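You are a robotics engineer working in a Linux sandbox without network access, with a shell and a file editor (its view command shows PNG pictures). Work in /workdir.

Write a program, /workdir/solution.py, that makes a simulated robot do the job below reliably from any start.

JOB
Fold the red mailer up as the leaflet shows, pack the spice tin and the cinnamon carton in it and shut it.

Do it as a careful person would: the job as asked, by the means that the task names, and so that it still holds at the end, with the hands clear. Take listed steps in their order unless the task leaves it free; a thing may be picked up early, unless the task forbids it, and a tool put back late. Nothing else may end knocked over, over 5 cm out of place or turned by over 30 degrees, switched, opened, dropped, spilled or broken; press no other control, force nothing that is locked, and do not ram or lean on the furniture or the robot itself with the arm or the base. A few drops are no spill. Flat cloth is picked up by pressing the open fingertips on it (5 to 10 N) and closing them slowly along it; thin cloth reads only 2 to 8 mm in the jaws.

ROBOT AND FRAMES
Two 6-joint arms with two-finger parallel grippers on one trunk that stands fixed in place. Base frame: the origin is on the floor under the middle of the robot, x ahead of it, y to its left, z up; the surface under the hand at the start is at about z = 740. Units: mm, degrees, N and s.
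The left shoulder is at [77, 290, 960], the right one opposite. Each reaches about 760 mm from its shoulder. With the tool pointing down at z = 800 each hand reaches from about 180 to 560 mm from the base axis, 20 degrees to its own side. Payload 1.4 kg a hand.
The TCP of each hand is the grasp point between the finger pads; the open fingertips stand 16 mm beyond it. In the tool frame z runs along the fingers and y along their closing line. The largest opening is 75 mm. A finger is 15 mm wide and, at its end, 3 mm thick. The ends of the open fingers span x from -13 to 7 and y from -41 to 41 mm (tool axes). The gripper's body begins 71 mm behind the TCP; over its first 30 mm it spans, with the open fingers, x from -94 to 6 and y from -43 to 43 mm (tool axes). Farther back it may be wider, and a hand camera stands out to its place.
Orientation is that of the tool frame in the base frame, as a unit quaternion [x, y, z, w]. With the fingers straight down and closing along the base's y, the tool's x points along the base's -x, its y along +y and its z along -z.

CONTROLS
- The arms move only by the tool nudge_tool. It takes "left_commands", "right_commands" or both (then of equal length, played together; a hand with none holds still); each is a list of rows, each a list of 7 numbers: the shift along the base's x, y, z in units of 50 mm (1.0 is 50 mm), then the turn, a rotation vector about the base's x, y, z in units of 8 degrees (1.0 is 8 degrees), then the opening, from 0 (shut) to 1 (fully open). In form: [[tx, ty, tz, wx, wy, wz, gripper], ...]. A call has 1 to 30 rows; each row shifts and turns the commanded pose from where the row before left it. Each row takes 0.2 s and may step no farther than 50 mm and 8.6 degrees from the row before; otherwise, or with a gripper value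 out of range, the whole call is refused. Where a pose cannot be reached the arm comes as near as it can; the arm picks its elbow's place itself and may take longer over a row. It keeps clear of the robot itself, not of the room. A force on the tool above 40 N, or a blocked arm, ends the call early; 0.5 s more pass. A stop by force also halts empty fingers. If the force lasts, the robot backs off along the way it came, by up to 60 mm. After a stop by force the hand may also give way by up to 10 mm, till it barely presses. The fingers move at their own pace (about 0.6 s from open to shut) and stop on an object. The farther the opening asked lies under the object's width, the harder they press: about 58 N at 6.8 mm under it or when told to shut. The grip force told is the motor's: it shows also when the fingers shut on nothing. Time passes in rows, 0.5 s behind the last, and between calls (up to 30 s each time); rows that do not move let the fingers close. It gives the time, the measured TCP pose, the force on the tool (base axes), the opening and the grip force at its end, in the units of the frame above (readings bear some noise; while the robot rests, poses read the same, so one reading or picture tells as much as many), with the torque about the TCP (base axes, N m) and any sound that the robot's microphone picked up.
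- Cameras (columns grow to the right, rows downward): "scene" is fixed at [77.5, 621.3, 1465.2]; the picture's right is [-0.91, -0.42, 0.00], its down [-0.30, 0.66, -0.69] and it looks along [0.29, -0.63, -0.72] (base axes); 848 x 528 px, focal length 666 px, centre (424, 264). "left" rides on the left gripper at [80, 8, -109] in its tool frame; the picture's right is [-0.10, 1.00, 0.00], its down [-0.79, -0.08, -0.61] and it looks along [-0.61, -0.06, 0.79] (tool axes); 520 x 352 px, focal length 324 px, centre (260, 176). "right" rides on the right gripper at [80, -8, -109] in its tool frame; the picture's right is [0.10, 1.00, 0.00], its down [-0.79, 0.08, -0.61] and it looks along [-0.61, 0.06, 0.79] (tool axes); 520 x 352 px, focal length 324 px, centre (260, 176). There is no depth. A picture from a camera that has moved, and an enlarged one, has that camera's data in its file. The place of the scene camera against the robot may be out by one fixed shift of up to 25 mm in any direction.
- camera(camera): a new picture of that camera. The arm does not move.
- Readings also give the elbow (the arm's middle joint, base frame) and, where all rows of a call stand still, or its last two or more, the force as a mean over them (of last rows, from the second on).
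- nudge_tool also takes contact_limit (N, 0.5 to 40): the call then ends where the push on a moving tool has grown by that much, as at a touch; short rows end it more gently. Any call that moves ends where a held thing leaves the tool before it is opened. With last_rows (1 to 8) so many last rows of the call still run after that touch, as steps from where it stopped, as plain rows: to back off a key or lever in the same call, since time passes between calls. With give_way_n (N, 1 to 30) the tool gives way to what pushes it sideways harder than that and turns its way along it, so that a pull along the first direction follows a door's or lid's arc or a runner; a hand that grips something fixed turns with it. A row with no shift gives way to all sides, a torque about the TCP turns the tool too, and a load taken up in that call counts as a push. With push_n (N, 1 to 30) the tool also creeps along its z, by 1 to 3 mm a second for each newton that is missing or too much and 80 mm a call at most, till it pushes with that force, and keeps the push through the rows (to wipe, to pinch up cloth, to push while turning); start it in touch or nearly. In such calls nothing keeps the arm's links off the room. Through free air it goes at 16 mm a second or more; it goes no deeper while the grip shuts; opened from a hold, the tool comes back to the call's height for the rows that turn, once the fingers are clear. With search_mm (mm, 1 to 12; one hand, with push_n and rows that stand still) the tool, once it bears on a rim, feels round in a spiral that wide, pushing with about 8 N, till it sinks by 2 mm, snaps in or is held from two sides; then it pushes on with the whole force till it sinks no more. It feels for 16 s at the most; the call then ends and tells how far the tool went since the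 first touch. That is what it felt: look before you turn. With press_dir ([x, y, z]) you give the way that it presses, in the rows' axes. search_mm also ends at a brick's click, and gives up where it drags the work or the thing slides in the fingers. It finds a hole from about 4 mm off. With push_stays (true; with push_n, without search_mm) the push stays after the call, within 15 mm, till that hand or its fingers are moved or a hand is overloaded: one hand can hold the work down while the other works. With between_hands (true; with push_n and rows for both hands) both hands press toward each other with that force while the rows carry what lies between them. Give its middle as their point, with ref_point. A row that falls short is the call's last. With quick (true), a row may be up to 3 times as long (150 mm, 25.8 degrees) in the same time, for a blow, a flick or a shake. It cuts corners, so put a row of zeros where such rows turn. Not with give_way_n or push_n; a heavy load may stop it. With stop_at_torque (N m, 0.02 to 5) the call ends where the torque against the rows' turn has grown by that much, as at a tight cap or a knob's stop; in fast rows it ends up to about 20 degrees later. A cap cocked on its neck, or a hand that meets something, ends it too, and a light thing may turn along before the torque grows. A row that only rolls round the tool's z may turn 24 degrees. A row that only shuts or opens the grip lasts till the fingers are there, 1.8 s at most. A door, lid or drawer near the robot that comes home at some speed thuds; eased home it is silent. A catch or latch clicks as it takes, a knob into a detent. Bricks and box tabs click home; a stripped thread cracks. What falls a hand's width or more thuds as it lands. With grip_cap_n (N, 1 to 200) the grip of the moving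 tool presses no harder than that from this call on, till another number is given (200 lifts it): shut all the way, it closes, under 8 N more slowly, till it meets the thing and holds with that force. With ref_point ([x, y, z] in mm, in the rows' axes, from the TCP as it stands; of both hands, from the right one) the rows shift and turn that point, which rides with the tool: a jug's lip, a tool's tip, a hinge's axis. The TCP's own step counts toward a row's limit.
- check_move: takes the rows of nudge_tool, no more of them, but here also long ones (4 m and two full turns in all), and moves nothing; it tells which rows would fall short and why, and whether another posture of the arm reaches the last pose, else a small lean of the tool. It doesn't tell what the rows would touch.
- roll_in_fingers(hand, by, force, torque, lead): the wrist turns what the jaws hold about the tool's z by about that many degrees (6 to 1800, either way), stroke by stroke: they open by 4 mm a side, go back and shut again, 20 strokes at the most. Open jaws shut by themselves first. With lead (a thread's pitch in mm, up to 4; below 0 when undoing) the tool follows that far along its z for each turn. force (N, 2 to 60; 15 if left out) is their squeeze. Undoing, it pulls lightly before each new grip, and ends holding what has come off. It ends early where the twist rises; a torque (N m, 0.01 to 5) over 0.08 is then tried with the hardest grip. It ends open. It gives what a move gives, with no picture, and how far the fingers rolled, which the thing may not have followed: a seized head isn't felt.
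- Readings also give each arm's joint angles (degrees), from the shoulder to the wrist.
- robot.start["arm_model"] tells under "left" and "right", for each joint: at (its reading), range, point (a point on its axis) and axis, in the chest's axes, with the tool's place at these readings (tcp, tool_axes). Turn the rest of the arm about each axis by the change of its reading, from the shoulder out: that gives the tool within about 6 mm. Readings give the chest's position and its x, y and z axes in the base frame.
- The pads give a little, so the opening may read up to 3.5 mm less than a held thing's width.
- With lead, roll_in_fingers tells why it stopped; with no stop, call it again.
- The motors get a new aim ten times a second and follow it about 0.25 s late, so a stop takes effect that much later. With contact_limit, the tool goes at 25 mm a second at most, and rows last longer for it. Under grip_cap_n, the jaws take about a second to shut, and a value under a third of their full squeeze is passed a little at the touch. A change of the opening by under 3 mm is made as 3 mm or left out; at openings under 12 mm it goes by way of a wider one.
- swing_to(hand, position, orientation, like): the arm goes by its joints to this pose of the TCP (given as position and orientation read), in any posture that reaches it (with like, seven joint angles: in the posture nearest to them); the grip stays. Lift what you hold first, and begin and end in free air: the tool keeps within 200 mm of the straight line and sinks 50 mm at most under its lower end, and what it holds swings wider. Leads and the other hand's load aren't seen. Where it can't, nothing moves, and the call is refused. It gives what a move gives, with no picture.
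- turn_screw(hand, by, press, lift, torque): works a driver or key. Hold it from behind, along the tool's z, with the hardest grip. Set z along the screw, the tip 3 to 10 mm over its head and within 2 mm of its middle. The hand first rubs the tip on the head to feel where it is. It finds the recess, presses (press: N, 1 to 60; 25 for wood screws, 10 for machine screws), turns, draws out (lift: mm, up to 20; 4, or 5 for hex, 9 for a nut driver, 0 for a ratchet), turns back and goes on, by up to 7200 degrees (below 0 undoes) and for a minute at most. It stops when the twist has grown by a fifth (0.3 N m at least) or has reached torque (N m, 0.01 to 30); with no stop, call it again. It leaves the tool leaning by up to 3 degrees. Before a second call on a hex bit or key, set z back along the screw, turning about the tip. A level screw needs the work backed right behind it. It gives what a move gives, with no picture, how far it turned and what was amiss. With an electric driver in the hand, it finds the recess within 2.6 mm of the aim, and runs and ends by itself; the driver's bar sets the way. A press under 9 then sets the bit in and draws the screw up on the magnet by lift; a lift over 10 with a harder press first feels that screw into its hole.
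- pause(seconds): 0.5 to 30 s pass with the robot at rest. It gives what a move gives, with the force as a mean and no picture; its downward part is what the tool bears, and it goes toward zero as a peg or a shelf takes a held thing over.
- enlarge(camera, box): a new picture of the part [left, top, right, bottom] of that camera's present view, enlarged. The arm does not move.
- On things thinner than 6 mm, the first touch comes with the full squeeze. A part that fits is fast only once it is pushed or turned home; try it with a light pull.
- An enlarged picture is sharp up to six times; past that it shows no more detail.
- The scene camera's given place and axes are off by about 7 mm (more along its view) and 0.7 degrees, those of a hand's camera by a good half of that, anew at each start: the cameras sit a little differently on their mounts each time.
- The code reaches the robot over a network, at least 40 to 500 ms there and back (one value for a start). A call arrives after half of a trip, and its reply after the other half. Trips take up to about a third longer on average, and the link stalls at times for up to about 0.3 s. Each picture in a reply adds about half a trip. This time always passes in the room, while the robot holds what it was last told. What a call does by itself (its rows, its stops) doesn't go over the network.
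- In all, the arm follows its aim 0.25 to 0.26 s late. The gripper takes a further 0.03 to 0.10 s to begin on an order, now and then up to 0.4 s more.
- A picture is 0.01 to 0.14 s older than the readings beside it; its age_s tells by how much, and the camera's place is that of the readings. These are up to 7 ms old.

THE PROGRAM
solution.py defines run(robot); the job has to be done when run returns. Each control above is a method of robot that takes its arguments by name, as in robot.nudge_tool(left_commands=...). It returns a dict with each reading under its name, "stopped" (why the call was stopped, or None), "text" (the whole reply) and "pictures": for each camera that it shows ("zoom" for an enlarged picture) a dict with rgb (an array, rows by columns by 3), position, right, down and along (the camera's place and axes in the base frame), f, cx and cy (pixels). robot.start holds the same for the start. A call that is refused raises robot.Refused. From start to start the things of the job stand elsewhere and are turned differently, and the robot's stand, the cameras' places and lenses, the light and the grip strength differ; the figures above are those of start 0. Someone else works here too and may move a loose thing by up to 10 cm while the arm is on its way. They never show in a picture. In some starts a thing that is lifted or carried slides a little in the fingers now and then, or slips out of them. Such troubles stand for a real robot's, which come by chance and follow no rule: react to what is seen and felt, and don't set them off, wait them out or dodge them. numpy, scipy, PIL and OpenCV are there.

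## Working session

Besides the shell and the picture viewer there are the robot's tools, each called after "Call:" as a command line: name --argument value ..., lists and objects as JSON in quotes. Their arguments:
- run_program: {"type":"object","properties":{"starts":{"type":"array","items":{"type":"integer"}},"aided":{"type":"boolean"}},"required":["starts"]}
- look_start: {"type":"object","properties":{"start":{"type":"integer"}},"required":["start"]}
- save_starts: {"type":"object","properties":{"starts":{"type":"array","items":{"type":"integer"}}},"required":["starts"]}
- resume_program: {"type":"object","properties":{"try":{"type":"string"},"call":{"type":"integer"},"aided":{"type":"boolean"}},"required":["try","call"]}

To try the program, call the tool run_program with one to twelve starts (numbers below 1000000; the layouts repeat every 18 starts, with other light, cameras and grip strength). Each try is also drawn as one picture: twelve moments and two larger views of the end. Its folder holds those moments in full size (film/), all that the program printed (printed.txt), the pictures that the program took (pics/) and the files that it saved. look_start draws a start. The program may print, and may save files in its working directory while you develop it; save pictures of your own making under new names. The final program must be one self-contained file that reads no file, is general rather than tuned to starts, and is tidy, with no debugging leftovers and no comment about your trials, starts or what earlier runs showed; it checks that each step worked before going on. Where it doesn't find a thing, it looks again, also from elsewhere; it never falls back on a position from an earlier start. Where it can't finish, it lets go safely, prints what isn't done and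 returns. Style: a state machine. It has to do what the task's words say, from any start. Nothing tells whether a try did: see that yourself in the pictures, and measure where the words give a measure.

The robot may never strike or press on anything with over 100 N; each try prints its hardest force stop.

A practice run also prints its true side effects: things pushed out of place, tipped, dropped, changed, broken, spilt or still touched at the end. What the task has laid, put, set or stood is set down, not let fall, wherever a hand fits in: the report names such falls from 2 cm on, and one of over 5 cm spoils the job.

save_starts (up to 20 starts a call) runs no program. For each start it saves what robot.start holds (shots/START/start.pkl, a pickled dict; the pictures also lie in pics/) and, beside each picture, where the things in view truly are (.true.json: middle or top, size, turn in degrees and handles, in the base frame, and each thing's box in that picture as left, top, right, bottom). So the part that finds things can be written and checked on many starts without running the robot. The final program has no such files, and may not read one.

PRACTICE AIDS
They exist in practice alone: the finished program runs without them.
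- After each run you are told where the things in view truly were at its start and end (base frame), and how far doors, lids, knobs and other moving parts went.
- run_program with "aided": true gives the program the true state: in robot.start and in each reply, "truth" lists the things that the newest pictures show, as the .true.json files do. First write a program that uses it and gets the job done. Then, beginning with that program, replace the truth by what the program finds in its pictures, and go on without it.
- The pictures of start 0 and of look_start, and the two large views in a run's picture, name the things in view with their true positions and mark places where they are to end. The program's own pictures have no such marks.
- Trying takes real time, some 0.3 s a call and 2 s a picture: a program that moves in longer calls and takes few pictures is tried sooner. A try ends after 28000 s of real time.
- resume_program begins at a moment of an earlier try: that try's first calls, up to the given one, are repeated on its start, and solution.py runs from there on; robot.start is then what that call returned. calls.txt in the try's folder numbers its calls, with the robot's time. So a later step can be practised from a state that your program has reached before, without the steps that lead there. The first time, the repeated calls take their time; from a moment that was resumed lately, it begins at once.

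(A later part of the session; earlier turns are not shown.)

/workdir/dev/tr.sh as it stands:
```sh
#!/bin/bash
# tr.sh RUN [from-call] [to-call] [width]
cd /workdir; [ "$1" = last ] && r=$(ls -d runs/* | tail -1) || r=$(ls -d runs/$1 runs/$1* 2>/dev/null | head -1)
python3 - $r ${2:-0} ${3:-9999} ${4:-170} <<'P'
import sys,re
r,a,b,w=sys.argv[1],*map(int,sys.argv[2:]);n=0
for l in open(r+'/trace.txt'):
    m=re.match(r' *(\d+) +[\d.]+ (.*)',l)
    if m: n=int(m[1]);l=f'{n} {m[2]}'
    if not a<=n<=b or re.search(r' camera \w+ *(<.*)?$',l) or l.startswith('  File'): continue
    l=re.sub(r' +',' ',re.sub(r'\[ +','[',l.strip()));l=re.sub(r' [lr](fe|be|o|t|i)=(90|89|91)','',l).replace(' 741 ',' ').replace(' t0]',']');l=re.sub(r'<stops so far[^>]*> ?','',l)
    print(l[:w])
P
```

Call:
run_program --starts '[36,41,42,43,50,51,47,48]' --aided true

```text
start 36: the program ran to its end; ended at 717 s after 343 calls; force stops 2, the hardest at 40 N; side effects: none; picture: runs/076_start36/film.png
truly, at the start (base frame, mm): red mailer middle [329.0, -13.0, 741.0], turned -80.0 degrees; spice tin middle [394.0, 370.0, 750.0], turned -121.0 degrees; red mailer inside top [333.0, -12.0, 743.0], turned -80.0 degrees; cinnamon carton middle [460.0, -387.0, 750.0], turned -71.0 degrees; red mailer right outer wall middle [351.0, -142.0, 741.0], turned to -0.0 degrees (shut 90.0, open 0.0); red mailer right front ear middle [260.0, -148.0, 741.0], turned to -0.0 degrees (shut 90.0, open 0.0); red mailer right wall top middle [357.0, -177.0, 741.0], turned to 0.0 degrees (shut 90.0, open 0.0); red mailer right inner wall middle [363.0, -212.0, 741.0], turned to 0.0 degrees (shut 90.0, open 0.0); red mailer front wall middle [239.0, -28.0, 741.0], turned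 to 0.0 degrees (shut 90.0, open 0.0); red mailer right back ear middle [438.0, -117.0, 741.0], turned to 0.0 degrees (shut 90.0, open 0.0); red mailer left outer wall middle [307.0, 116.0, 741.0], turned to -0.0 degrees (shut 90.0, open 0.0); red mailer left wall top middle [301.0, 152.0, 741.0], turned to 0.0 degrees (shut 90.0, open 0.0); red mailer left inner wall middle [295.0, 186.0, 741.0], turned to 0.0 degrees (shut 90.0, open 0.0); red mailer left back ear middle [398.0, 122.0, 741.0], turned to 0.0 degrees (shut 90.0, open 0.0); red mailer left front ear middle [220.0, 92.0, 741.0], turned to -0.0 degrees (shut 90.0, open 0.0); red mailer back wall middle [420.0, 2.0, 741.0], turned to -0.0 degrees (shut 90.0, open 0.0)
truly, at the end (base frame, mm): red mailer right wall top middle [377.0, -96.0, 806.0], turned to 91.7 degrees (shut 90.0, open 0.0); red mailer left wall top middle [376.0, 94.0, 806.0], turned to 91.4 degrees (shut 90.0, open 0.0); red mailer right lid wing middle [378.0, -85.0, 780.0], turned to 96.7 degrees (shut 90.0, open 0.0); red mailer right outer wall middle [377.0, -100.0, 774.0], turned to 89.6 degrees (shut 90.0, open 0.0); red mailer left lid wing middle [377.0, 84.0, 780.0], turned to 95.4 degrees (shut 90.0, open 0.0); red mailer right inner wall middle [377.0, -93.0, 774.0], turned to 87.7 degrees (shut 90.0, open 0.0); red mailer left outer wall middle [376.0, 97.0, 774.0], turned to 89.6 degrees (shut 90.0, open 0.0); red mailer left inner wall middle [376.0, 90.0, 774.0], turned to 88.0 degrees (shut 90.0, open 0.0); red mailer lid middle [377.0, -1.0, 804.0], turned to 91.5 degrees (shut 90.0, open 0.0); red mailer back wall middle [435.0, -1.0, 774.0], turned to 90.8 degrees (shut 90.0, open 0.0); red mailer tuck flap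 middle [321.0, -1.0, 773.0], turned to 88.1 degrees (shut 90.0, open 0.0); red mailer front wall middle [317.0, -1.0, 774.0], turned to 89.3 degrees (shut 90.0, open 0.0); leaflet middle [731.0, 0.0, 873.0], turned -90.0 degrees
truly, parts that move: red mailer right outer wall turns from 90 (shut) to 0 (open) degrees: -0 at the start, -0.5 to 90.4 on the way, 89.6 at the end; red mailer right front ear turns from 90 (shut) to 0 (open) degrees: -0 at the start, -0 to 152.9 on the way, 89.5 at the end; red mailer right wall top turns from 90 (shut) to 0 (open) degrees: 0 at the start, -0.7 to 99.2 on the way, 91.7 at the end; red mailer right inner wall turns from 90 (shut) to 0 (open) degrees: 0 at the start, 0 to 107.6 on the way, 87.7 at the end; red mailer front wall turns from 90 (shut) to 0 (open) degrees: 0 at the start, 0 to 103.3 on the way, 89.3 at the end; red mailer right back ear turns from 90 (shut) to 0 (open) degrees: 0 at the start, -32.2 to 153.1 on the way, 89.5 at the end; red mailer left outer wall turns from 90 (shut) to 0 (open) degrees: -0 at the start, -0 to 90.5 on the way, 89.6 at the end; red mailer left wall top turns from 90 (shut) to 0 (open) degrees: 0 at the start, 0 to 98 on the way, 91.4 at the end
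@42 Could not raise the back wall: a move ended early: stopped in row 9 (left hand): the force on the tool passed its limit at 40 N (the readings are from
@343 The mailer is folded, packed and shut.
again {'clear_way': 2, 'prise_wing': 2, 'raise_back': 3}

start 41: the program ran to its end; ended at 1106 s after 476 calls; force stops 0; side effects: parcel flap is still touched; picture: runs/076_start41/film.png
truly, at the start (base frame, mm): red mailer middle [308.0, 68.0, 741.0], turned -106.0 degrees; spice tin middle [349.0, 380.0, 750.0], turned -50.0 degrees; red mailer inside top [312.0, 67.0, 743.0], turned -106.0 degrees; cinnamon carton middle [338.0, -305.0, 750.0], turned -141.0 degrees; red mailer left outer wall middle [344.0, 194.0, 741.0], turned to -0.0 degrees (shut 90.0, open 0.0); red mailer left wall top middle [353.0, 229.0, 741.0], turned to 0.0 degrees (shut 90.0, open 0.0); red mailer left inner wall middle [363.0, 263.0, 741.0], turned to 0.0 degrees (shut 90.0, open 0.0); red mailer left front ear middle [254.0, 210.0, 741.0], turned to -0.0 degrees (shut 90.0, open 0.0); red mailer left back ear middle [428.0, 161.0, 741.0], turned to 0.0 degrees (shut 90.0, open 0.0); red mailer right wall top middle [262.0, -92.0, 741.0], turned to 0.0 degrees (shut 90.0, open 0.0); red mailer right outer wall middle [272.0, -58.0, 741.0], turned to -0.0 degrees (shut 90.0, open 0.0); red mailer right inner wall middle [253.0, -126.0, 741.0], turned to 0.0 degrees (shut 90.0, open 0.0); red mailer right front ear middle [188.0, -24.0, 741.0], turned to -0.0 degrees (shut 90.0, open 0.0); red mailer right back ear middle [362.0, -73.0, 741.0], turned to 0.0 degrees (shut 90.0, open 0.0); red mailer front wall middle [220.0, 93.0, 741.0], turned to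 0.0 degrees (shut 90.0, open 0.0); red mailer back wall middle [396.0, 43.0, 741.0], turned to -0.0 degrees (shut 90.0, open 0.0)
truly, at the end (base frame, mm): red mailer middle [259.0, 28.0, 741.0], turned -96.0 degrees; red mailer right wall top middle [249.0, -66.0, 807.0], turned to 83.3 degrees (shut 90.0, open 0.0); red mailer left wall top middle [269.0, 123.0, 807.0], turned to 82.5 degrees (shut 90.0, open 0.0); red mailer right lid wing middle [247.0, -54.0, 796.0], turned to 98.1 degrees (shut 90.0, open 0.0); red mailer left lid wing middle [263.0, 113.0, 796.0], turned to 96.1 degrees (shut 90.0, open 0.0); red mailer right outer wall middle [249.0, -70.0, 774.0], turned to 89.6 degrees (shut 90.0, open 0.0); red mailer right inner wall middle [250.0, -63.0, 775.0], turned to 96.0 degrees (shut 90.0, open 0.0); red mailer left outer wall middle [269.0, 126.0, 774.0], turned to 89.6 degrees (shut 90.0, open 0.0); red mailer left inner wall middle [268.0, 119.0, 775.0], turned to 96.8 degrees (shut 90.0, open 0.0); red mailer lid middle [261.0, 28.0, 819.0], turned to 76.3 degrees (shut 90.0, open 0.0); red mailer tuck flap middle [185.0, 36.0, 811.0], turned to 57.3 degrees (shut 90.0, open 0.0); red mailer back wall middle [317.0, 23.0, 774.0], turned to 91.2 degrees (shut 90.0, open 0.0); red mailer front wall middle [201.0, 34.0, 774.0], turned to 90.8 degrees (shut 90.0, open 0.0)
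truly, parts that move: red mailer left outer wall turns from 90 (shut) to 0 (open) degrees: -0 at the start, -0 to 90.5 on the way, 89.6 at the end; red mailer left wall top turns from 90 (shut) to 0 (open) degrees: 0 at the start, -0.7 to 97.8 on the way, 82.5 at the end; red mailer left inner wall turns from 90 (shut) to 0 (open) degrees: 0 at the start, 0 to 108.7 on the way, 96.8 at the end; red mailer left front ear turns from 90 (shut) to 0 (open) degrees: -0 at the start, -0 to 157.5 on the way, 89.5 at the end; red mailer left back ear turns from 90 (shut) to 0 (open) degrees: 0 at the start, -21 to 143.7 on the way, 89.5 at the end; red mailer right wall top turns from 90 (shut) to 0 (open) degrees: 0 at the start, 0 to 99.3 on the way, 83.3 at the end; red mailer right outer wall turns from 90 (shut) to 0 (open) degrees: -0 at the start, -0 to 90.4 on the way, 89.6 at the end; red mailer right inner wall turns from 90 (shut) to 0 (open) degrees: 0 at the start, 0 to 108.8 on the way, 96 at the end
@445 Could not press the lid shut: the left hand falls short: row 1 (row 1: the arm would meet the robot's body; short by 21.0 mm and 3.0 degrees)
@455 Could not press the lid shut: the left hand falls short: row 1 (row 1: the arm would meet the robot's body; short by 17.0 mm and 2.0 degrees)
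again {'centre': 3, 'crease_back': 3, 'tuck_in': 5, 'press_lid': 7}

start 42: the program ran to its end; ended at 843 s after 339 calls; force stops 0; side effects: none; picture: runs/076_start42/film.png
truly, at the start (base frame, mm): red mailer middle [307.0, 46.0, 741.0], turned -106.0 degrees; spice tin middle [516.0, 295.0, 750.0], turned 108.0 degrees; red mailer inside top [311.0, 45.0, 743.0], turned -106.0 degrees; cinnamon carton middle [410.0, -252.0, 750.0], turned -167.0 degrees; red mailer right inner wall middle [251.0, -148.0, 741.0], turned to 0.0 degrees (shut 90.0, open 0.0); red mailer left inner wall middle [363.0, 240.0, 741.0], turned to 0.0 degrees (shut 90.0, open 0.0); red mailer right wall top middle [261.0, -114.0, 741.0], turned to 0.0 degrees (shut 90.0, open 0.0); red mailer left front ear middle [254.0, 187.0, 741.0], turned to -0.0 degrees (shut 90.0, open 0.0); red mailer left wall top middle [353.0, 206.0, 741.0], turned to 0.0 degrees (shut 90.0, open 0.0); red mailer right back ear middle [360.0, -96.0, 741.0], turned to 0.0 degrees (shut 90.0, open 0.0); red mailer right outer wall middle [271.0, -80.0, 741.0], turned to -0.0 degrees (shut 90.0, open 0.0); red mailer left outer wall middle [343.0, 172.0, 741.0], turned to -0.0 degrees (shut 90.0, open 0.0); red mailer right lid wing middle [451.0, -111.0, 741.0], turned to 0.0 degrees (shut 90.0, open 0.0)
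truly, at the end (base frame, mm): red mailer left wall top middle [398.0, 80.0, 807.0], turned to 89.7 degrees (shut 90.0, open 0.0); red mailer right wall top middle [396.0, -110.0, 806.0], turned to 91.8 degrees (shut 90.0, open 0.0); red mailer left lid wing middle [399.0, 69.0, 780.0], turned to 96.8 degrees (shut 90.0, open 0.0); red mailer right lid wing middle [397.0, -100.0, 780.0], turned to 95.5 degrees (shut 90.0, open 0.0); red mailer left outer wall middle [398.0, 83.0, 774.0], turned to 89.6 degrees (shut 90.0, open 0.0); red mailer right outer wall middle [396.0, -114.0, 774.0], turned to 89.6 degrees (shut 90.0, open 0.0); red mailer left inner wall middle [398.0, 76.0, 775.0], turned to 89.7 degrees (shut 90.0, open 0.0); red mailer right inner wall middle [396.0, -107.0, 774.0], turned to 87.5 degrees (shut 90.0, open 0.0); red mailer lid middle [397.0, -15.0, 804.0], turned to 91.5 degrees (shut 90.0, open 0.0); red mailer back wall middle [455.0, -16.0, 774.0], turned to 90.8 degrees (shut 90.0, open 0.0); red mailer front wall middle [337.0, -15.0, 774.0], turned to 89.4 degrees (shut 90.0, open 0.0); red mailer tuck flap middle [340.0, -15.0, 773.0], turned to 88.1 degrees (shut 90.0, open 0.0); leaflet middle [731.0, 0.0, 873.0], turned -90.0 degrees
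truly, parts that move: red mailer right inner wall turns from 90 (shut) to 0 (open) degrees: 0 at the start, 0 to 104.7 on the way, 87.5 at the end; red mailer left inner wall turns from 90 (shut) to 0 (open) degrees: 0 at the start, 0 to 108.4 on the way, 89.7 at the end; red mailer right wall top turns from 90 (shut) to 0 (open) degrees: 0 at the start, 0 to 99.5 on the way, 91.8 at the end; red mailer left front ear turns from 90 (shut) to 0 (open) degrees: -0 at the start, -0 to 159.2 on the way, 89.5 at the end; red mailer left wall top turns from 90 (shut) to 0 (open) degrees: 0 at the start, -0.7 to 97.9 on the way, 89.7 at the end; red mailer right back ear turns from 90 (shut) to 0 (open) degrees: 0 at the start, -33.4 to 158.5 on the way, 89.5 at the end; red mailer right outer wall turns from 90 (shut) to 0 (open) degrees: -0 at the start, -0 to 90.4 on the way, 89.6 at the end; red mailer left outer wall turns from 90 (shut) to 0 (open) degrees: -0 at the start, -0.2 to 90.4 on the way, 89.6 at the end
@211 Could not pack the cinnamon carton: a move ended early: stopped in row 11 (right hand): the held thing left the tool; the commanded pose is now the me
@339 The mailer is folded, packed and shut.
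again {'pack_carton': 4}

start 43: the program ran to its end; ended at 708 s after 349 calls; force stops 0; side effects: none; picture: runs/076_start43/film.png
truly, at the start (base frame, mm): red mailer middle [309.0, 7.0, 741.0], turned -110.0 degrees; spice tin middle [447.0, 278.0, 750.0], turned 23.0 degrees; red mailer inside top [313.0, 6.0, 743.0], turned -110.0 degrees; cinnamon carton middle [341.0, -311.0, 750.0], turned 76.0 degrees; red mailer left inner wall middle [379.0, 197.0, 741.0], turned to 0.0 degrees (shut 90.0, open 0.0); red mailer left front ear middle [267.0, 152.0, 741.0], turned to -0.0 degrees (shut 90.0, open 0.0); red mailer left wall top middle [367.0, 164.0, 741.0], turned to 0.0 degrees (shut 90.0, open 0.0); red mailer right inner wall middle [240.0, -182.0, 741.0], turned to 0.0 degrees (shut 90.0, open 0.0); red mailer left outer wall middle [355.0, 130.0, 741.0], turned to -0.0 degrees (shut 90.0, open 0.0); red mailer right wall top middle [252.0, -149.0, 741.0], turned to 0.0 degrees (shut 90.0, open 0.0); red mailer right back ear middle [352.0, -138.0, 741.0], turned to 0.0 degrees (shut 90.0, open 0.0); red mailer right outer wall middle [264.0, -116.0, 741.0], turned to -0.0 degrees (shut 90.0, open 0.0)
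truly, at the end (base frame, mm): red mailer left wall top middle [400.0, 80.0, 807.0], turned to 89.5 degrees (shut 90.0, open 0.0); red mailer right wall top middle [400.0, -110.0, 806.0], turned to 91.4 degrees (shut 90.0, open 0.0); red mailer left lid wing middle [401.0, 70.0, 780.0], turned to 95.4 degrees (shut 90.0, open 0.0); red mailer left outer wall middle [400.0, 84.0, 774.0], turned to 89.6 degrees (shut 90.0, open 0.0); red mailer right lid wing middle [401.0, -100.0, 780.0], turned to 94.0 degrees (shut 90.0, open 0.0); red mailer left inner wall middle [400.0, 77.0, 775.0], turned to 89.9 degrees (shut 90.0, open 0.0); red mailer right outer wall middle [400.0, -113.0, 774.0], turned to 89.6 degrees (shut 90.0, open 0.0); red mailer right inner wall middle [400.0, -106.0, 774.0], turned to 88.0 degrees (shut 90.0, open 0.0); red mailer lid middle [400.0, -15.0, 804.0], turned to 91.5 degrees (shut 90.0, open 0.0); red mailer back wall middle [458.0, -15.0, 774.0], turned to 90.8 degrees (shut 90.0, open 0.0); red mailer front wall middle [340.0, -15.0, 774.0], turned to 89.4 degrees (shut 90.0, open 0.0); red mailer tuck flap middle [343.0, -15.0, 773.0], turned to 88.1 degrees (shut 90.0, open 0.0); leaflet middle [731.0, -17.0, 873.0], turned -90.0 degrees
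truly, parts that move: red mailer left inner wall turns from 90 (shut) to 0 (open) degrees: 0 at the start, 0 to 109.6 on the way, 89.9 at the end; red mailer left front ear turns from 90 (shut) to 0 (open) degrees: -0 at the start, -0 to 163.3 on the way, 89.5 at the end; red mailer left wall top turns from 90 (shut) to 0 (open) degrees: 0 at the start, -0.8 to 97.6 on the way, 89.5 at the end; red mailer right inner wall turns from 90 (shut) to 0 (open) degrees: 0 at the start, 0 to 106.6 on the way, 88 at the end; red mailer left outer wall turns from 90 (shut) to 0 (open) degrees: -0 at the start, -0.5 to 90.6 on the way, 89.6 at the end; red mailer right wall top turns from 90 (shut) to 0 (open) degrees: 0 at the start, 0 to 98.3 on the way, 91.4 at the end; red mailer right back ear turns from 90 (shut) to 0 (open) degrees: 0 at the start, -31.8 to 154.1 on the way, 89.5 at the end; red mailer right outer wall turns from 90 (shut) to 0 (open) degrees: -0 at the start, -0 to 90.4 on the way, 89.6 at the end
@349 The mailer is folded, packed and shut.
again {'centre': 5, 'crease_back': 3}

start 50: the program ran to its end; ended at 725 s after 354 calls; force stops 0; side effects: none; picture: runs/076_start50/film.png
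truly, at the start (base frame, mm): red mailer middle [305.0, -51.0, 741.0], turned -110.0 degrees; spice tin middle [480.0, 305.0, 750.0], turned -11.0 degrees; red mailer inside top [309.0, -52.0, 743.0], turned -110.0 degrees; cinnamon carton middle [300.0, -414.0, 750.0], turned -62.0 degrees; red mailer left outer wall middle [350.0, 72.0, 741.0], turned to -0.0 degrees (shut 90.0, open 0.0); red mailer left wall top middle [362.0, 106.0, 741.0], turned to 0.0 degrees (shut 90.0, open 0.0); red mailer left front ear middle [261.0, 94.0, 741.0], turned to -0.0 degrees (shut 90.0, open 0.0); red mailer left inner wall middle [374.0, 139.0, 741.0], turned to 0.0 degrees (shut 90.0, open 0.0); red mailer left back ear middle [431.0, 33.0, 741.0], turned to 0.0 degrees (shut 90.0, open 0.0); red mailer right outer wall middle [261.0, -174.0, 741.0], turned to -0.0 degrees (shut 90.0, open 0.0); red mailer right back ear middle [349.0, -196.0, 741.0], turned to 0.0 degrees (shut 90.0, open 0.0); red mailer right wall top middle [249.0, -208.0, 741.0], turned to 0.0 degrees (shut 90.0, open 0.0); red mailer front wall middle [219.0, -20.0, 741.0], turned to 0.0 degrees (shut 90.0, open 0.0); red mailer right inner wall middle [237.0, -241.0, 741.0], turned to 0.0 degrees (shut 90.0, open 0.0); red mailer back wall middle [391.0, -82.0, 741.0], turned to -0.0 degrees (shut 90.0, open 0.0); red mailer right lid wing middle [439.0, -217.0, 741.0], turned to 0.0 degrees (shut 90.0, open 0.0)
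truly, at the end (base frame, mm): red mailer right wall top middle [398.0, -104.0, 807.0], turned to 83.2 degrees (shut 90.0, open 0.0); red mailer left wall top middle [400.0, 87.0, 807.0], turned to 82.9 degrees (shut 90.0, open 0.0); red mailer right lid wing middle [399.0, -94.0, 780.0], turned to 94.0 degrees (shut 90.0, open 0.0); red mailer right outer wall middle [398.0, -107.0, 774.0], turned to 89.6 degrees (shut 90.0, open 0.0); red mailer left lid wing middle [401.0, 77.0, 780.0], turned to 94.5 degrees (shut 90.0, open 0.0); red mailer right inner wall middle [398.0, -100.0, 775.0], turned to 96.1 degrees (shut 90.0, open 0.0); red mailer left outer wall middle [400.0, 90.0, 774.0], turned to 89.6 degrees (shut 90.0, open 0.0); red mailer left inner wall middle [400.0, 83.0, 775.0], turned to 96.4 degrees (shut 90.0, open 0.0); red mailer lid middle [400.0, -8.0, 804.0], turned to 91.5 degrees (shut 90.0, open 0.0); red mailer back wall middle [457.0, -9.0, 774.0], turned to 90.8 degrees (shut 90.0, open 0.0); red mailer tuck flap middle [343.0, -8.0, 773.0], turned to 88.1 degrees (shut 90.0, open 0.0); red mailer front wall middle [340.0, -8.0, 774.0], turned to 89.3 degrees (shut 90.0, open 0.0); leaflet middle [732.0, -12.0, 873.0], turned -91.0 degrees
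truly, parts that move: red mailer left outer wall turns from 90 (shut) to 0 (open) degrees: -0 at the start, -0 to 90.5 on the way, 89.6 at the end; red mailer left wall top turns from 90 (shut) to 0 (open) degrees: 0 at the start, -0.6 to 98.3 on the way, 82.9 at the end; red mailer left front ear turns from 90 (shut) to 0 (open) degrees: -0 at the start, -0 to 160.7 on the way, 89.5 at the end; red mailer left inner wall turns from 90 (shut) to 0 (open) degrees: 0 at the start, 0 to 110.4 on the way, 96.4 at the end; red mailer left back ear turns from 90 (shut) to 0 (open) degrees: 0 at the start, -23.3 to 143.7 on the way, 89.5 at the end; red mailer right outer wall turns from 90 (shut) to 0 (open) degrees: -0 at the start, -0 to 90.4 on the way, 89.6 at the end; red mailer right back ear turns from 90 (shut) to 0 (open) degrees: 0 at the start, -21.2 to 145.5 on the way, 89.5 at the end; red mailer right wall top turns from 90 (shut) to 0 (open) degrees: 0 at the start, 0 to 99.4 on the way, 83.2 at the end
@201 Could not pack the spice tin: the spice tin is not in the jaws
@354 The mailer is folded, packed and shut.
again {'centre': 5, 'crease_back': 3, 'pack_tin': 5}

start 51: the program ran to its end; ended at 856 s after 379 calls; force stops 1, the hardest at 40 N; side effects: none; picture: runs/076_start51/film.png
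truly, at the start (base frame, mm): red mailer middle [335.0, 3.0, 741.0], turned -110.0 degrees; spice tin middle [456.0, 318.0, 750.0], turned 62.0 degrees; red mailer inside top [339.0, 2.0, 743.0], turned -110.0 degrees; cinnamon carton middle [412.0, -337.0, 750.0], turned 138.0 degrees; red mailer right outer wall middle [290.0, -120.0, 741.0], turned to -0.0 degrees (shut 90.0, open 0.0); red mailer right wall top middle [277.0, -153.0, 741.0], turned to 0.0 degrees (shut 90.0, open 0.0); red mailer right back ear middle [378.0, -142.0, 741.0], turned to 0.0 degrees (shut 90.0, open 0.0); red mailer right inner wall middle [265.0, -186.0, 741.0], turned to 0.0 degrees (shut 90.0, open 0.0); red mailer right front ear middle [209.0, -79.0, 741.0], turned to -0.0 degrees (shut 90.0, open 0.0); red mailer back wall middle [421.0, -28.0, 741.0], turned to -0.0 degrees (shut 90.0, open 0.0); red mailer right lid wing middle [467.0, -164.0, 741.0], turned to 0.0 degrees (shut 90.0, open 0.0); red mailer front wall middle [250.0, 35.0, 741.0], turned to 0.0 degrees (shut 90.0, open 0.0); red mailer lid middle [505.0, -59.0, 741.0], turned to -0.0 degrees (shut 90.0, open 0.0); red mailer left back ear middle [462.0, 86.0, 741.0], turned to 0.0 degrees (shut 90.0, open 0.0); red mailer left outer wall middle [381.0, 126.0, 741.0], turned to -0.0 degrees (shut 90.0, open 0.0); red mailer left front ear middle [293.0, 148.0, 741.0], turned to -0.0 degrees (shut 90.0, open 0.0)
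truly, at the end (base frame, mm): red mailer middle [285.0, 127.0, 741.0], turned -20.0 degrees; spice tin middle [265.0, 103.0, 753.0], turned -20.0 degrees; cinnamon carton middle [303.0, 146.0, 753.0], turned -21.0 degrees; red mailer tuck flap middle [269.0, 81.0, 868.0], turned to 76.5 degrees (shut 90.0, open 0.0); red mailer lid middle [291.0, 144.0, 846.0], turned to 47.4 degrees (shut 90.0, open 0.0); red mailer right lid wing middle [366.0, 99.0, 828.0], turned to 94.6 degrees (shut 90.0, open 0.0); red mailer right wall top middle [375.0, 95.0, 807.0], turned to 83.1 degrees (shut 90.0, open 0.0); red mailer left lid wing middle [205.0, 156.0, 828.0], turned to 94.2 degrees (shut 90.0, open 0.0); red mailer right inner wall middle [371.0, 97.0, 775.0], turned to 96.2 degrees (shut 90.0, open 0.0); red mailer back wall middle [305.0, 183.0, 774.0], turned to 89.7 degrees (shut 90.0, open 0.0); red mailer right outer wall middle [378.0, 94.0, 774.0], turned to 89.6 degrees (shut 90.0, open 0.0); red mailer left wall top middle [196.0, 159.0, 807.0], turned to 79.2 degrees (shut 90.0, open 0.0); red mailer front wall middle [265.0, 71.0, 774.0], turned to 89.5 degrees (shut 90.0, open 0.0); red mailer left inner wall middle [199.0, 158.0, 776.0], turned to 100.1 degrees (shut 90.0, open 0.0); red mailer left outer wall middle [193.0, 160.0, 774.0], turned to 89.7 degrees (shut 90.0, open 0.0)
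truly, parts that move: red mailer right outer wall turns from 90 (shut) to 0 (open) degrees: -0 at the start, -0 to 90.4 on the way, 89.6 at the end; red mailer right wall top turns from 90 (shut) to 0 (open) degrees: 0 at the start, 0 to 99.2 on the way, 83.1 at the end; red mailer right back ear turns from 90 (shut) to 0 (open) degrees: 0 at the start, -18.6 to 142.7 on the way, 89.5 at the end; red mailer right inner wall turns from 90 (shut) to 0 (open) degrees: 0 at the start, 0 to 105.8 on the way, 96.2 at the end; red mailer right front ear turns from 90 (shut) to 0 (open) degrees: -0 at the start, -0 to 156.7 on the way, 89.5 at the end; red mailer back wall turns from 90 (shut) to 0 (open) degrees: -0 at the start, -0.1 to 144.5 on the way, 89.7 at the end; red mailer right lid wing turns from 90 (shut) to 0 (open) degrees: 0 at the start, 0 to 164.9 on the way, 94.6 at the end; red mailer front wall turns from 90 (shut) to 0 (open) degrees: 0 at the start, 0 to 103.6 on the way, 89.5 at the end
@224 Could not pack the cinnamon carton: a move ended early: stopped in row 5 (right hand): the held thing left the tool; the commanded pose is now the mea
@342 Could not tuck the flap in: a move ended early: stopped in row 5 (left hand): the force on the tool passed its limit at 40 N (the readings are from af
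@357 Could not tuck the flap in: a move ended early: stopped in row 2 (left hand): the arm was blocked (hand on something outside); the commanded pose is n
@373 Could not tuck the flap in: the right hand cannot reach [453. -17. 935.]
again {'centre': 5, 'crease_back': 3, 'pack_carton': 4, 'tuck_in': 7}

start 47: the program ran to its end; ended at 785 s after 370 calls; force stops 0; side effects: none; picture: runs/076_start47/film.png
truly, at the start (base frame, mm): red mailer middle [355.0, 100.0, 741.0], turned -99.0 degrees; spice tin middle [597.0, 327.0, 750.0], turned 117.0 degrees; red mailer inside top [359.0, 100.0, 743.0], turned -99.0 degrees; cinnamon carton middle [456.0, -301.0, 750.0], turned 80.0 degrees; red mailer left inner wall middle [388.0, 300.0, 741.0], turned to 0.0 degrees (shut 90.0, open 0.0); red mailer left front ear middle [286.0, 235.0, 741.0], turned to -0.0 degrees (shut 90.0, open 0.0); red mailer left wall top middle [382.0, 265.0, 741.0], turned to 0.0 degrees (shut 90.0, open 0.0); red mailer left outer wall middle [377.0, 230.0, 741.0], turned to -0.0 degrees (shut 90.0, open 0.0); red mailer right inner wall middle [322.0, -99.0, 741.0], turned to 0.0 degrees (shut 90.0, open 0.0); red mailer left back ear middle [464.0, 205.0, 741.0], turned to 0.0 degrees (shut 90.0, open 0.0)
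truly, at the end (base frame, mm): red mailer left wall top middle [375.0, 94.0, 807.0], turned to 89.4 degrees (shut 90.0, open 0.0); red mailer right wall top middle [376.0, -96.0, 806.0], turned to 90.5 degrees (shut 90.0, open 0.0); red mailer left lid wing middle [376.0, 84.0, 780.0], turned to 94.5 degrees (shut 90.0, open 0.0); red mailer left outer wall middle [375.0, 97.0, 774.0], turned to 89.6 degrees (shut 90.0, open 0.0); red mailer right lid wing middle [377.0, -86.0, 780.0], turned to 95.2 degrees (shut 90.0, open 0.0); red mailer left inner wall middle [375.0, 90.0, 775.0], turned to 89.9 degrees (shut 90.0, open 0.0); red mailer right outer wall middle [376.0, -100.0, 774.0], turned to 89.6 degrees (shut 90.0, open 0.0); red mailer right inner wall middle [376.0, -92.0, 774.0], turned to 88.9 degrees (shut 90.0, open 0.0); red mailer lid middle [376.0, -1.0, 804.0], turned to 91.1 degrees (shut 90.0, open 0.0); red mailer back wall middle [434.0, -1.0, 774.0], turned to 91.1 degrees (shut 90.0, open 0.0); red mailer tuck flap middle [319.0, -1.0, 773.0], turned to 88.5 degrees (shut 90.0, open 0.0); red mailer front wall middle [316.0, -1.0, 774.0], turned to 89.3 degrees (shut 90.0, open 0.0); leaflet middle [778.0, 120.0, 873.0], turned -89.0 degrees
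truly, parts that move: red mailer left inner wall turns from 90 (shut) to 0 (open) degrees: 0 at the start, 0 to 109.7 on the way, 89.9 at the end; red mailer left front ear turns from 90 (shut) to 0 (open) degrees: -0 at the start, -0 to 157.1 on the way, 89.5 at the end; red mailer left wall top turns from 90 (shut) to 0 (open) degrees: 0 at the start, 0 to 98.8 on the way, 89.4 at the end; red mailer left outer wall turns from 90 (shut) to 0 (open) degrees: -0 at the start, -0 to 90.4 on the way, 89.6 at the end; red mailer right inner wall turns from 90 (shut) to 0 (open) degrees: 0 at the start, 0 to 108.2 on the way, 88.9 at the end; red mailer left back ear turns from 90 (shut) to 0 (open) degrees: 0 at the start, -25 to 91.8 on the way, 89.5 at the end; red mailer right wall top turns from 90 (shut) to 0 (open) degrees: 0 at the start, -0.7 to 99.7 on the way, 90.5 at the end; red mailer front wall turns from 90 (shut) to 0 (open) degrees: 0 at the start, 0 to 102.8 on the way, 89.3 at the end
@370 The mailer is folded, packed and shut.
again {'pack_tight': 3, 'tuck_in': 2}

start 48: the program ran to its end; ended at 847 s after 394 calls; force stops 3, the hardest at 40 N; side effects: none; picture: runs/076_start48/film.png
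truly, at the start (base frame, mm): red mailer middle [424.0, 90.0, 741.0], turned -72.0 degrees; spice tin middle [533.0, 431.0, 750.0], turned -173.0 degrees; red mailer inside top [427.0, 92.0, 743.0], turned -72.0 degrees; cinnamon carton middle [651.0, -188.0, 750.0], turned -6.0 degrees; red mailer left inner wall middle [360.0, 282.0, 741.0], turned to 0.0 degrees (shut 90.0, open 0.0); red mailer left wall top middle [371.0, 249.0, 741.0], turned to 0.0 degrees (shut 90.0, open 0.0); red mailer left outer wall middle [382.0, 215.0, 741.0], turned to -0.0 degrees (shut 90.0, open 0.0); red mailer right inner wall middle [487.0, -102.0, 741.0], turned to 0.0 degrees (shut 90.0, open 0.0); red mailer left back ear middle [471.0, 234.0, 741.0], turned to 0.0 degrees (shut 90.0, open 0.0); red mailer left front ear middle [300.0, 177.0, 741.0], turned to -0.0 degrees (shut 90.0, open 0.0)
truly, at the end (base frame, mm): red mailer middle [402.0, -75.0, 741.0], turned -94.0 degrees; spice tin middle [388.0, -56.0, 753.0], turned 83.0 degrees; red mailer back wall middle [460.0, -79.0, 774.0], turned to 90.8 degrees (shut 90.0, open 0.0); red mailer front wall middle [343.0, -70.0, 774.0], turned to 89.6 degrees (shut 90.0, open 0.0); red mailer tuck flap middle [346.0, -70.0, 774.0], turned to 88.5 degrees (shut 90.0, open 0.0); red mailer lid middle [403.0, -75.0, 805.0], turned to 91.1 degrees (shut 90.0, open 0.0); red mailer left lid wing middle [410.0, 10.0, 781.0], turned to 94.8 degrees (shut 90.0, open 0.0); red mailer left wall top middle [409.0, 20.0, 807.0], turned to 82.2 degrees (shut 90.0, open 0.0); red mailer right lid wing middle [397.0, -159.0, 780.0], turned to 95.2 degrees (shut 90.0, open 0.0); red mailer left inner wall middle [409.0, 17.0,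 775.0], turned to 97.1 degrees (shut 90.0, open 0.0); red mailer right inner wall middle [395.0, -166.0, 775.0], turned to 96.3 degrees (shut 90.0, open 0.0); red mailer left outer wall middle [410.0, 24.0, 774.0], turned to 89.6 degrees (shut 90.0, open 0.0); red mailer right wall top middle [395.0, -170.0, 807.0], turned to 83.0 degrees (shut 90.0, open 0.0); red mailer right outer wall middle [395.0, -173.0, 774.0], turned to 89.6 degrees (shut 90.0, open 0.0); leaflet middle [879.0, 52.0, 873.0], turned -92.0 degrees
truly, parts that move: red mailer left inner wall turns from 90 (shut) to 0 (open) degrees: 0 at the start, 0 to 107.4 on the way, 97.1 at the end; red mailer left wall top turns from 90 (shut) to 0 (open) degrees: 0 at the start, 0 to 95.4 on the way, 82.2 at the end; red mailer left outer wall turns from 90 (shut) to 0 (open) degrees: -0 at the start, -0 to 90.4 on the way, 89.6 at the end; red mailer right inner wall turns from 90 (shut) to 0 (open) degrees: 0 at the start, 0 to 108.2 on the way, 96.3 at the end; red mailer left back ear turns from 90 (shut) to 0 (open) degrees: 0 at the start, -22.4 to 146.9 on the way, 89.5 at the end; red mailer left front ear turns from 90 (shut) to 0 (open) degrees: -0 at the start, -0 to 150.4 on the way, 89.5 at the end; red mailer front wall turns from 90 (shut) to 0 (open) degrees: 0 at the start, 0 to 102.9 on the way, 89.6 at the end; red mailer right front ear turns from 90 (shut) to 0 (open) degrees: -0 at the start, -9.9 to 162.7 on the way, 89.5 at the end
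@362 Could not tuck the flap in: a move ended early: stopped in row 5 (left hand): the force on the tool passed its limit at 40 N (the readings are from af
@378 Could not tuck the flap in: a move ended early: stopped in row 1 (left hand): the force on the tool passed its limit at 40 N (the readings are from af
@394 Could not tuck the flap in: a move ended early: stopped in row 2 (left hand): the force on the tool passed its limit at 40 N (the readings are from af
again {'centre': 5, 'crease_back': 3, 'pack_tight': 3, 'tuck_in': 7}
```

```bash
cd /workdir && for s in 41 50 51 48 43; do echo == $s; grep -n -- '---' runs/076_start$s/trace.txt | awk '{printf "%s%s ", $2, $3}'; echo; grep -E 'click|LWT|RWT' runs/076_start$s/trace.txt | sed -E 's/^ *([0-9]+) +[0-9.]+ ([a-z_]+) .*\] /\1 \2 /' | cut -c1-110 | grep -E 'WT=(7|8|9)|click' | head -24 | tr '\n' ';' ; echo; done
```

```text
== 41
survey@0 clear_way@7 lay_blank@31 prise_wing@31 raise_back@49 centre@58 centre@65 centre@72 crease_back@72 crease_back@80 crease_back@88 lean_back@96 raise_front@104 right_ears@131 left_ears@140 left_wall@152 right_wall@170 pack_tin@193 pack_tin@207 pack_tin@212 pack_carton@215 pack_carton@229 pack_tight@232 pack_tight@237 fold_tuck@240 right_wing@258 left_wing@275 lower_lid@290 tuck_in@301 tuck_in@331 tuck_in@359 tuck_in@387 tuck_in@414 press_lid@441 press_lid@445 press_lid@452 press_lid@455 press_lid@462 press_lid@469 press_lid@476 end 
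157 lift_flap LIW=7 LOW=12 LWT=8 ROW=1;160 roll_wall LWT=85;161 roll_wall LIW=29 LWT=94;162 roll_wall BW=86 LIW=55 LWT=98;163 roll_wall LBE=90 LFE=90 LIW=109 LWT=70;164 roll_wall LWT=72;165 roll_wall LIW=102 LWT=78;166 roll_wall LIW=99 LWT=81;176 lift_flap RIW=8 ROW=14 RWT=8;179 roll_wall RIW=11 RWT=89;180 roll_wall RIW=30 RWT=99;182 roll_wall RIW=109 RWT=70;183 roll_wall RIW=105 RWT=76;184 roll_wall RIW=100 RWT=80;185 roll_wall RIW=99 RWT=82;345 tuck_in lid=71 RWT=83 tin[373  -2 753 -91   0]in[-19   4  13];
== 50
survey@0 clear_way@7 lay_blank@23 lay_blank@31 prise_wing@31 raise_back@50 centre@59 centre@66 centre@73 crease_back@73 crease_back@81 centre@81 centre@88 crease_back@88 lean_back@96 raise_front@104 right_ears@131 left_ears@140 left_wall@152 right_wall@170 pack_tin@193 pack_tin@201 pack_tin@209 pack_tin@225 pack_tin@230 pack_carton@233 pack_carton@247 pack_tight@250 pack_tight@255 fold_tuck@258 right_wing@277 left_wing@292 lower_lid@307 tuck_in@318 press_lid@347 press_lid@354 end 
157 lift_flap BW=84 LIW=7 LOW=12 LWT=8 ROW=1;160 roll_wall LIW=16 LWT=78;161 roll_wall BW=85 LIW=30 LWT=93;162 roll_wall LIW=54 LWT=98;163 roll_wall LBE=90 LFE=90 LIW=104 LWT=71;165 roll_wall LIW=104 LWT=76;166 roll_wall LIW=98 LWT=82;176 lift_flap RIW=7 ROW=14 RWT=8;179 roll_wall RIW=10 RWT=91;180 roll_wall RIW=27 RWT=99;182 roll_wall RIW=108 RWT=70;183 roll_wall RIW=106 RWT=74;184 roll_wall RIW=100 RWT=80;185 roll_wall RIW=99 RWT=82;335 tuck_in RWT=83 TF=101;
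== 51
survey@0 clear_way@7 lay_blank@31 prise_wing@31 raise_back@49 centre@58 centre@65 centre@72 crease_back@72 crease_back@80 centre@80 centre@87 crease_back@87 lean_back@95 raise_front@103 right_ears@130 left_ears@139 left_wall@151 right_wall@169 pack_tin@192 pack_tin@206 pack_tin@211 pack_carton@214 pack_carton@224 pack_carton@232 pack_carton@246 pack_tight@249 pack_tight@254 fold_tuck@257 right_wing@277 left_wing@292 lower_lid@307 tuck_in@318 tuck_in@342 tuck_in@350 tuck_in@357 tuck_in@373 tuck_in@373 tuck_in@379 end 
156 lift_flap LIW=7 LOW=14 LWT=8 ROW=1;159 roll_wall LFE=98 LIW=22 LWT=76;160 roll_wall BW=83 LBE=94 LFE=93 LIW=44 LWT=83;161 roll_wall LBE=90 LFE=89 LIW=69 LOW=89 LWT=88;163 roll_wall LIW=109 LWT=71;164 roll_wall LIW=104 LOW=90 LWT=77;165 roll_wall LIW=100 LWT=81;175 lift_flap RIW=7 ROW=13 RWT=8;178 roll_wall RIW=11 RWT=88;179 roll_wall RIW=23 RWT=99;181 roll_wall RFE=90 RIW=102 RWT=72;182 roll_wall RIW=106 RWT=74;183 roll_wall RIW=100 RWT=80;184 roll_wall RIW=99 RWT=81;295 hold_front lid=-4 RWT=83;
== 48
survey@0 clear_way@7 lay_blank@21 prise_wing@21 raise_back@54 centre@63 centre@70 centre@77 crease_back@77 crease_back@85 centre@85 centre@92 crease_back@92 lean_back@100 raise_front@108 right_ears@135 left_ears@144 left_wall@156 right_wall@174 pack_tin@197 pack_tin@211 pack_tin@216 pack_carton@219 pack_carton@233 pack_tight@236 pack_tight@241 pack_tight@246 fold_tuck@249 right_wing@267 left_wing@283 lower_lid@300 tuck_in@311 tuck_in@343 tuck_in@362 tuck_in@370 tuck_in@378 tuck_in@386 tuck_in@394 end 
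161 lift_flap BW=84 FW=86 LIW=7 LOW=12 LWT=8 ROW=1;164 roll_wall LWT=88;165 roll_wall LIW=36 LWT=93;166 roll_wall LIW=62 LWT=95;167 roll_wall LIW=103 LWT=72;169 roll_wall LIW=101 LWT=79;170 roll_wall LIW=100 LWT=81;180 lift_flap RIW=8 ROW=14 RWT=8;183 roll_wall RIW=11 RWT=87;184 roll_wall RIW=24 RWT=99;186 roll_wall RFE=90 RIW=108 RWT=70;187 roll_wall RIW=105 RWT=76;188 roll_wall RIW=100 RWT=80;189 roll_wall RIW=99 RWT=82;362 bear_on_lid lid=90 RWT=83 TF=90;
== 43
survey@0 clear_way@7 lay_blank@41 prise_wing@41 raise_back@60 centre@69 centre@76 centre@83 crease_back@83 crease_back@91 centre@91 centre@98 crease_back@98 lean_back@106 raise_front@114 right_ears@142 left_ears@151 left_wall@163 right_wall@181 pack_tin@204 pack_tin@218 pack_tin@223 pack_carton@226 pack_carton@240 pack_tight@243 pack_tight@248 fold_tuck@251 right_wing@269 left_wing@286 lower_lid@301 tuck_in@312 press_lid@342 press_lid@349 end 
168 lift_flap LIW=8 LOW=14 LWT=8 ROW=1;171 roll_wall LBE=90 LIW=11 LWT=89;172 roll_wall LIW=28 LWT=97;174 roll_wall LIW=105 LWT=71;176 roll_wall LIW=102 LWT=78;177 roll_wall LIW=90 LWT=90;187 lift_flap RIW=8 ROW=14 RWT=8;190 roll_wall RIW=11 RWT=86;191 roll_wall RIW=26 RWT=98;193 roll_wall RIW=107 RWT=70;194 roll_wall RIW=105 RWT=75;195 roll_wall RIW=100 RWT=81;196 roll_wall RIW=90 RWT=91;197 roll_wall RIW=87 RWT=94;280 fold_wing FW=87 RLW=167 RWT=92;
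```

```bash
cd /workdir && dev/tr.sh 076_start41 162 170 220; echo; dev/tr.sh 076_start43 173 181 220; echo;  dev/tr.sh 076_start41 181 189 220
```

```text
162 roll_wall l:[-22 84 29] lag[0 2 0] F[-4 2 2] w30 [385 -2 2] BW=86 LIW=55 LWT=98
163 roll_wall l:[-21 93 29] lag[-1 2 -5] F[1 -4 3] w11 [385 -1 742 2 t1] LBE=90 LFE=90 LIW=109 LWT=70
164 roll_wall l:[-22 94 27] lag[0 2 -1] F[-2 3 15] w9 [385 -1 2] LWT=72
165 roll_wall l:[-22 94 28] lag[0 3 -1] F[-4 7 15] w10 [385 -1 2] LIW=102 LWT=78
166 roll_wall l:[-22 95 28] lag[0 3 0] F[-4 8 13] w14 <heard:click, click> [385 -1 2] LIW=99 LWT=81
167 roll_wall l:[-22 97 28] lag[0 2 1] F[-3 9 12] w19 [385 -1 2]
168 roll_wall l:[-20 93 110] lag[-2 3 0] F[3 -2 -1] w36 <the left forearm leant on something, up to 6 N:> [385 -1 742 2] LIW=97
169 wall_stands l:[-50 122 149] lag[0 3 1] F[-1 0 -3] w75 [385 -1 742 2] BW=87
--- right_wall @170

173 roll_wall l:[-22 86 27] lag[0 0 1] F[-1 1 3] w27 [396 -3 -1] LFE=90 LIW=58
174 roll_wall l:[-21 94 28] lag[-1 0 -4] F[1 -3 4] w12 [396 -2 742 -1] LIW=105 LWT=71
175 roll_wall l:[-23 94 26] lag[1 1 0] F[-3 3 14] w9 [396 -2 -1] LIW=110
176 roll_wall l:[-23 95 25] lag[1 2 1] F[-2 7 13] w11 [396 -2 -1] LIW=102 LWT=78
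177 roll_wall l:[-23 96 25] lag[1 2 3] F[-3 8 12] w16 <heard:click, click> [396 -2 -1] LIW=90 LWT=90
178 roll_wall l:[-23 98 24] lag[1 1 5] F[-2 9 11] w20 [396 -2 -1]
179 roll_wall l:[-23 95 108] lag[1 1 2] F[2 -2 -2] w36 [396 -2 742 -1]
180 wall_stands l:[-51 124 148] lag[1 1 2] F[-2 0 -3] w75 [396 -2 742 -1] BW=88
--- right_wall @181

181 roll_wall r:[-24 -86 27] lag[2 1 1] F[-2 -2 3] w28 [383 2 742 3] RFE=91 RIW=55
182 roll_wall r:[-23 -97 28] lag[1 2 -4] F[2 5 5] w10 [384 2 742 3] RIW=109 RWT=70
183 roll_wall r:[-25 -96 25] lag[3 1 1] F[-2 -1 14] w9 [384 2 3] RIW=105 RWT=76
184 roll_wall r:[-25 -96 25] lag[3 -1 2] F[-3 -6 14] w11 <heard:click, click> [384 2 3] RIW=100 RWT=80
185 roll_wall r:[-26 -97 24] lag[4 -1 3] F[-3 -9 13] w15 [384 2 3] RIW=99 RWT=82
186 roll_wall r:[-26 -99 24] lag[4 0 5] F[-1 -8 13] w19 [384 2 742 3]
187 roll_wall r:[-22 -98 109] lag[0 2 1] F[-1 -1 -1] w36 [384 1 744 3 t2] FW=89 RIW=96
188 wall_stands r:[-50 -125 148] lag[0 0 2] F[0 0 -3] w75 [384 1 744 3 t2] BW=89
```

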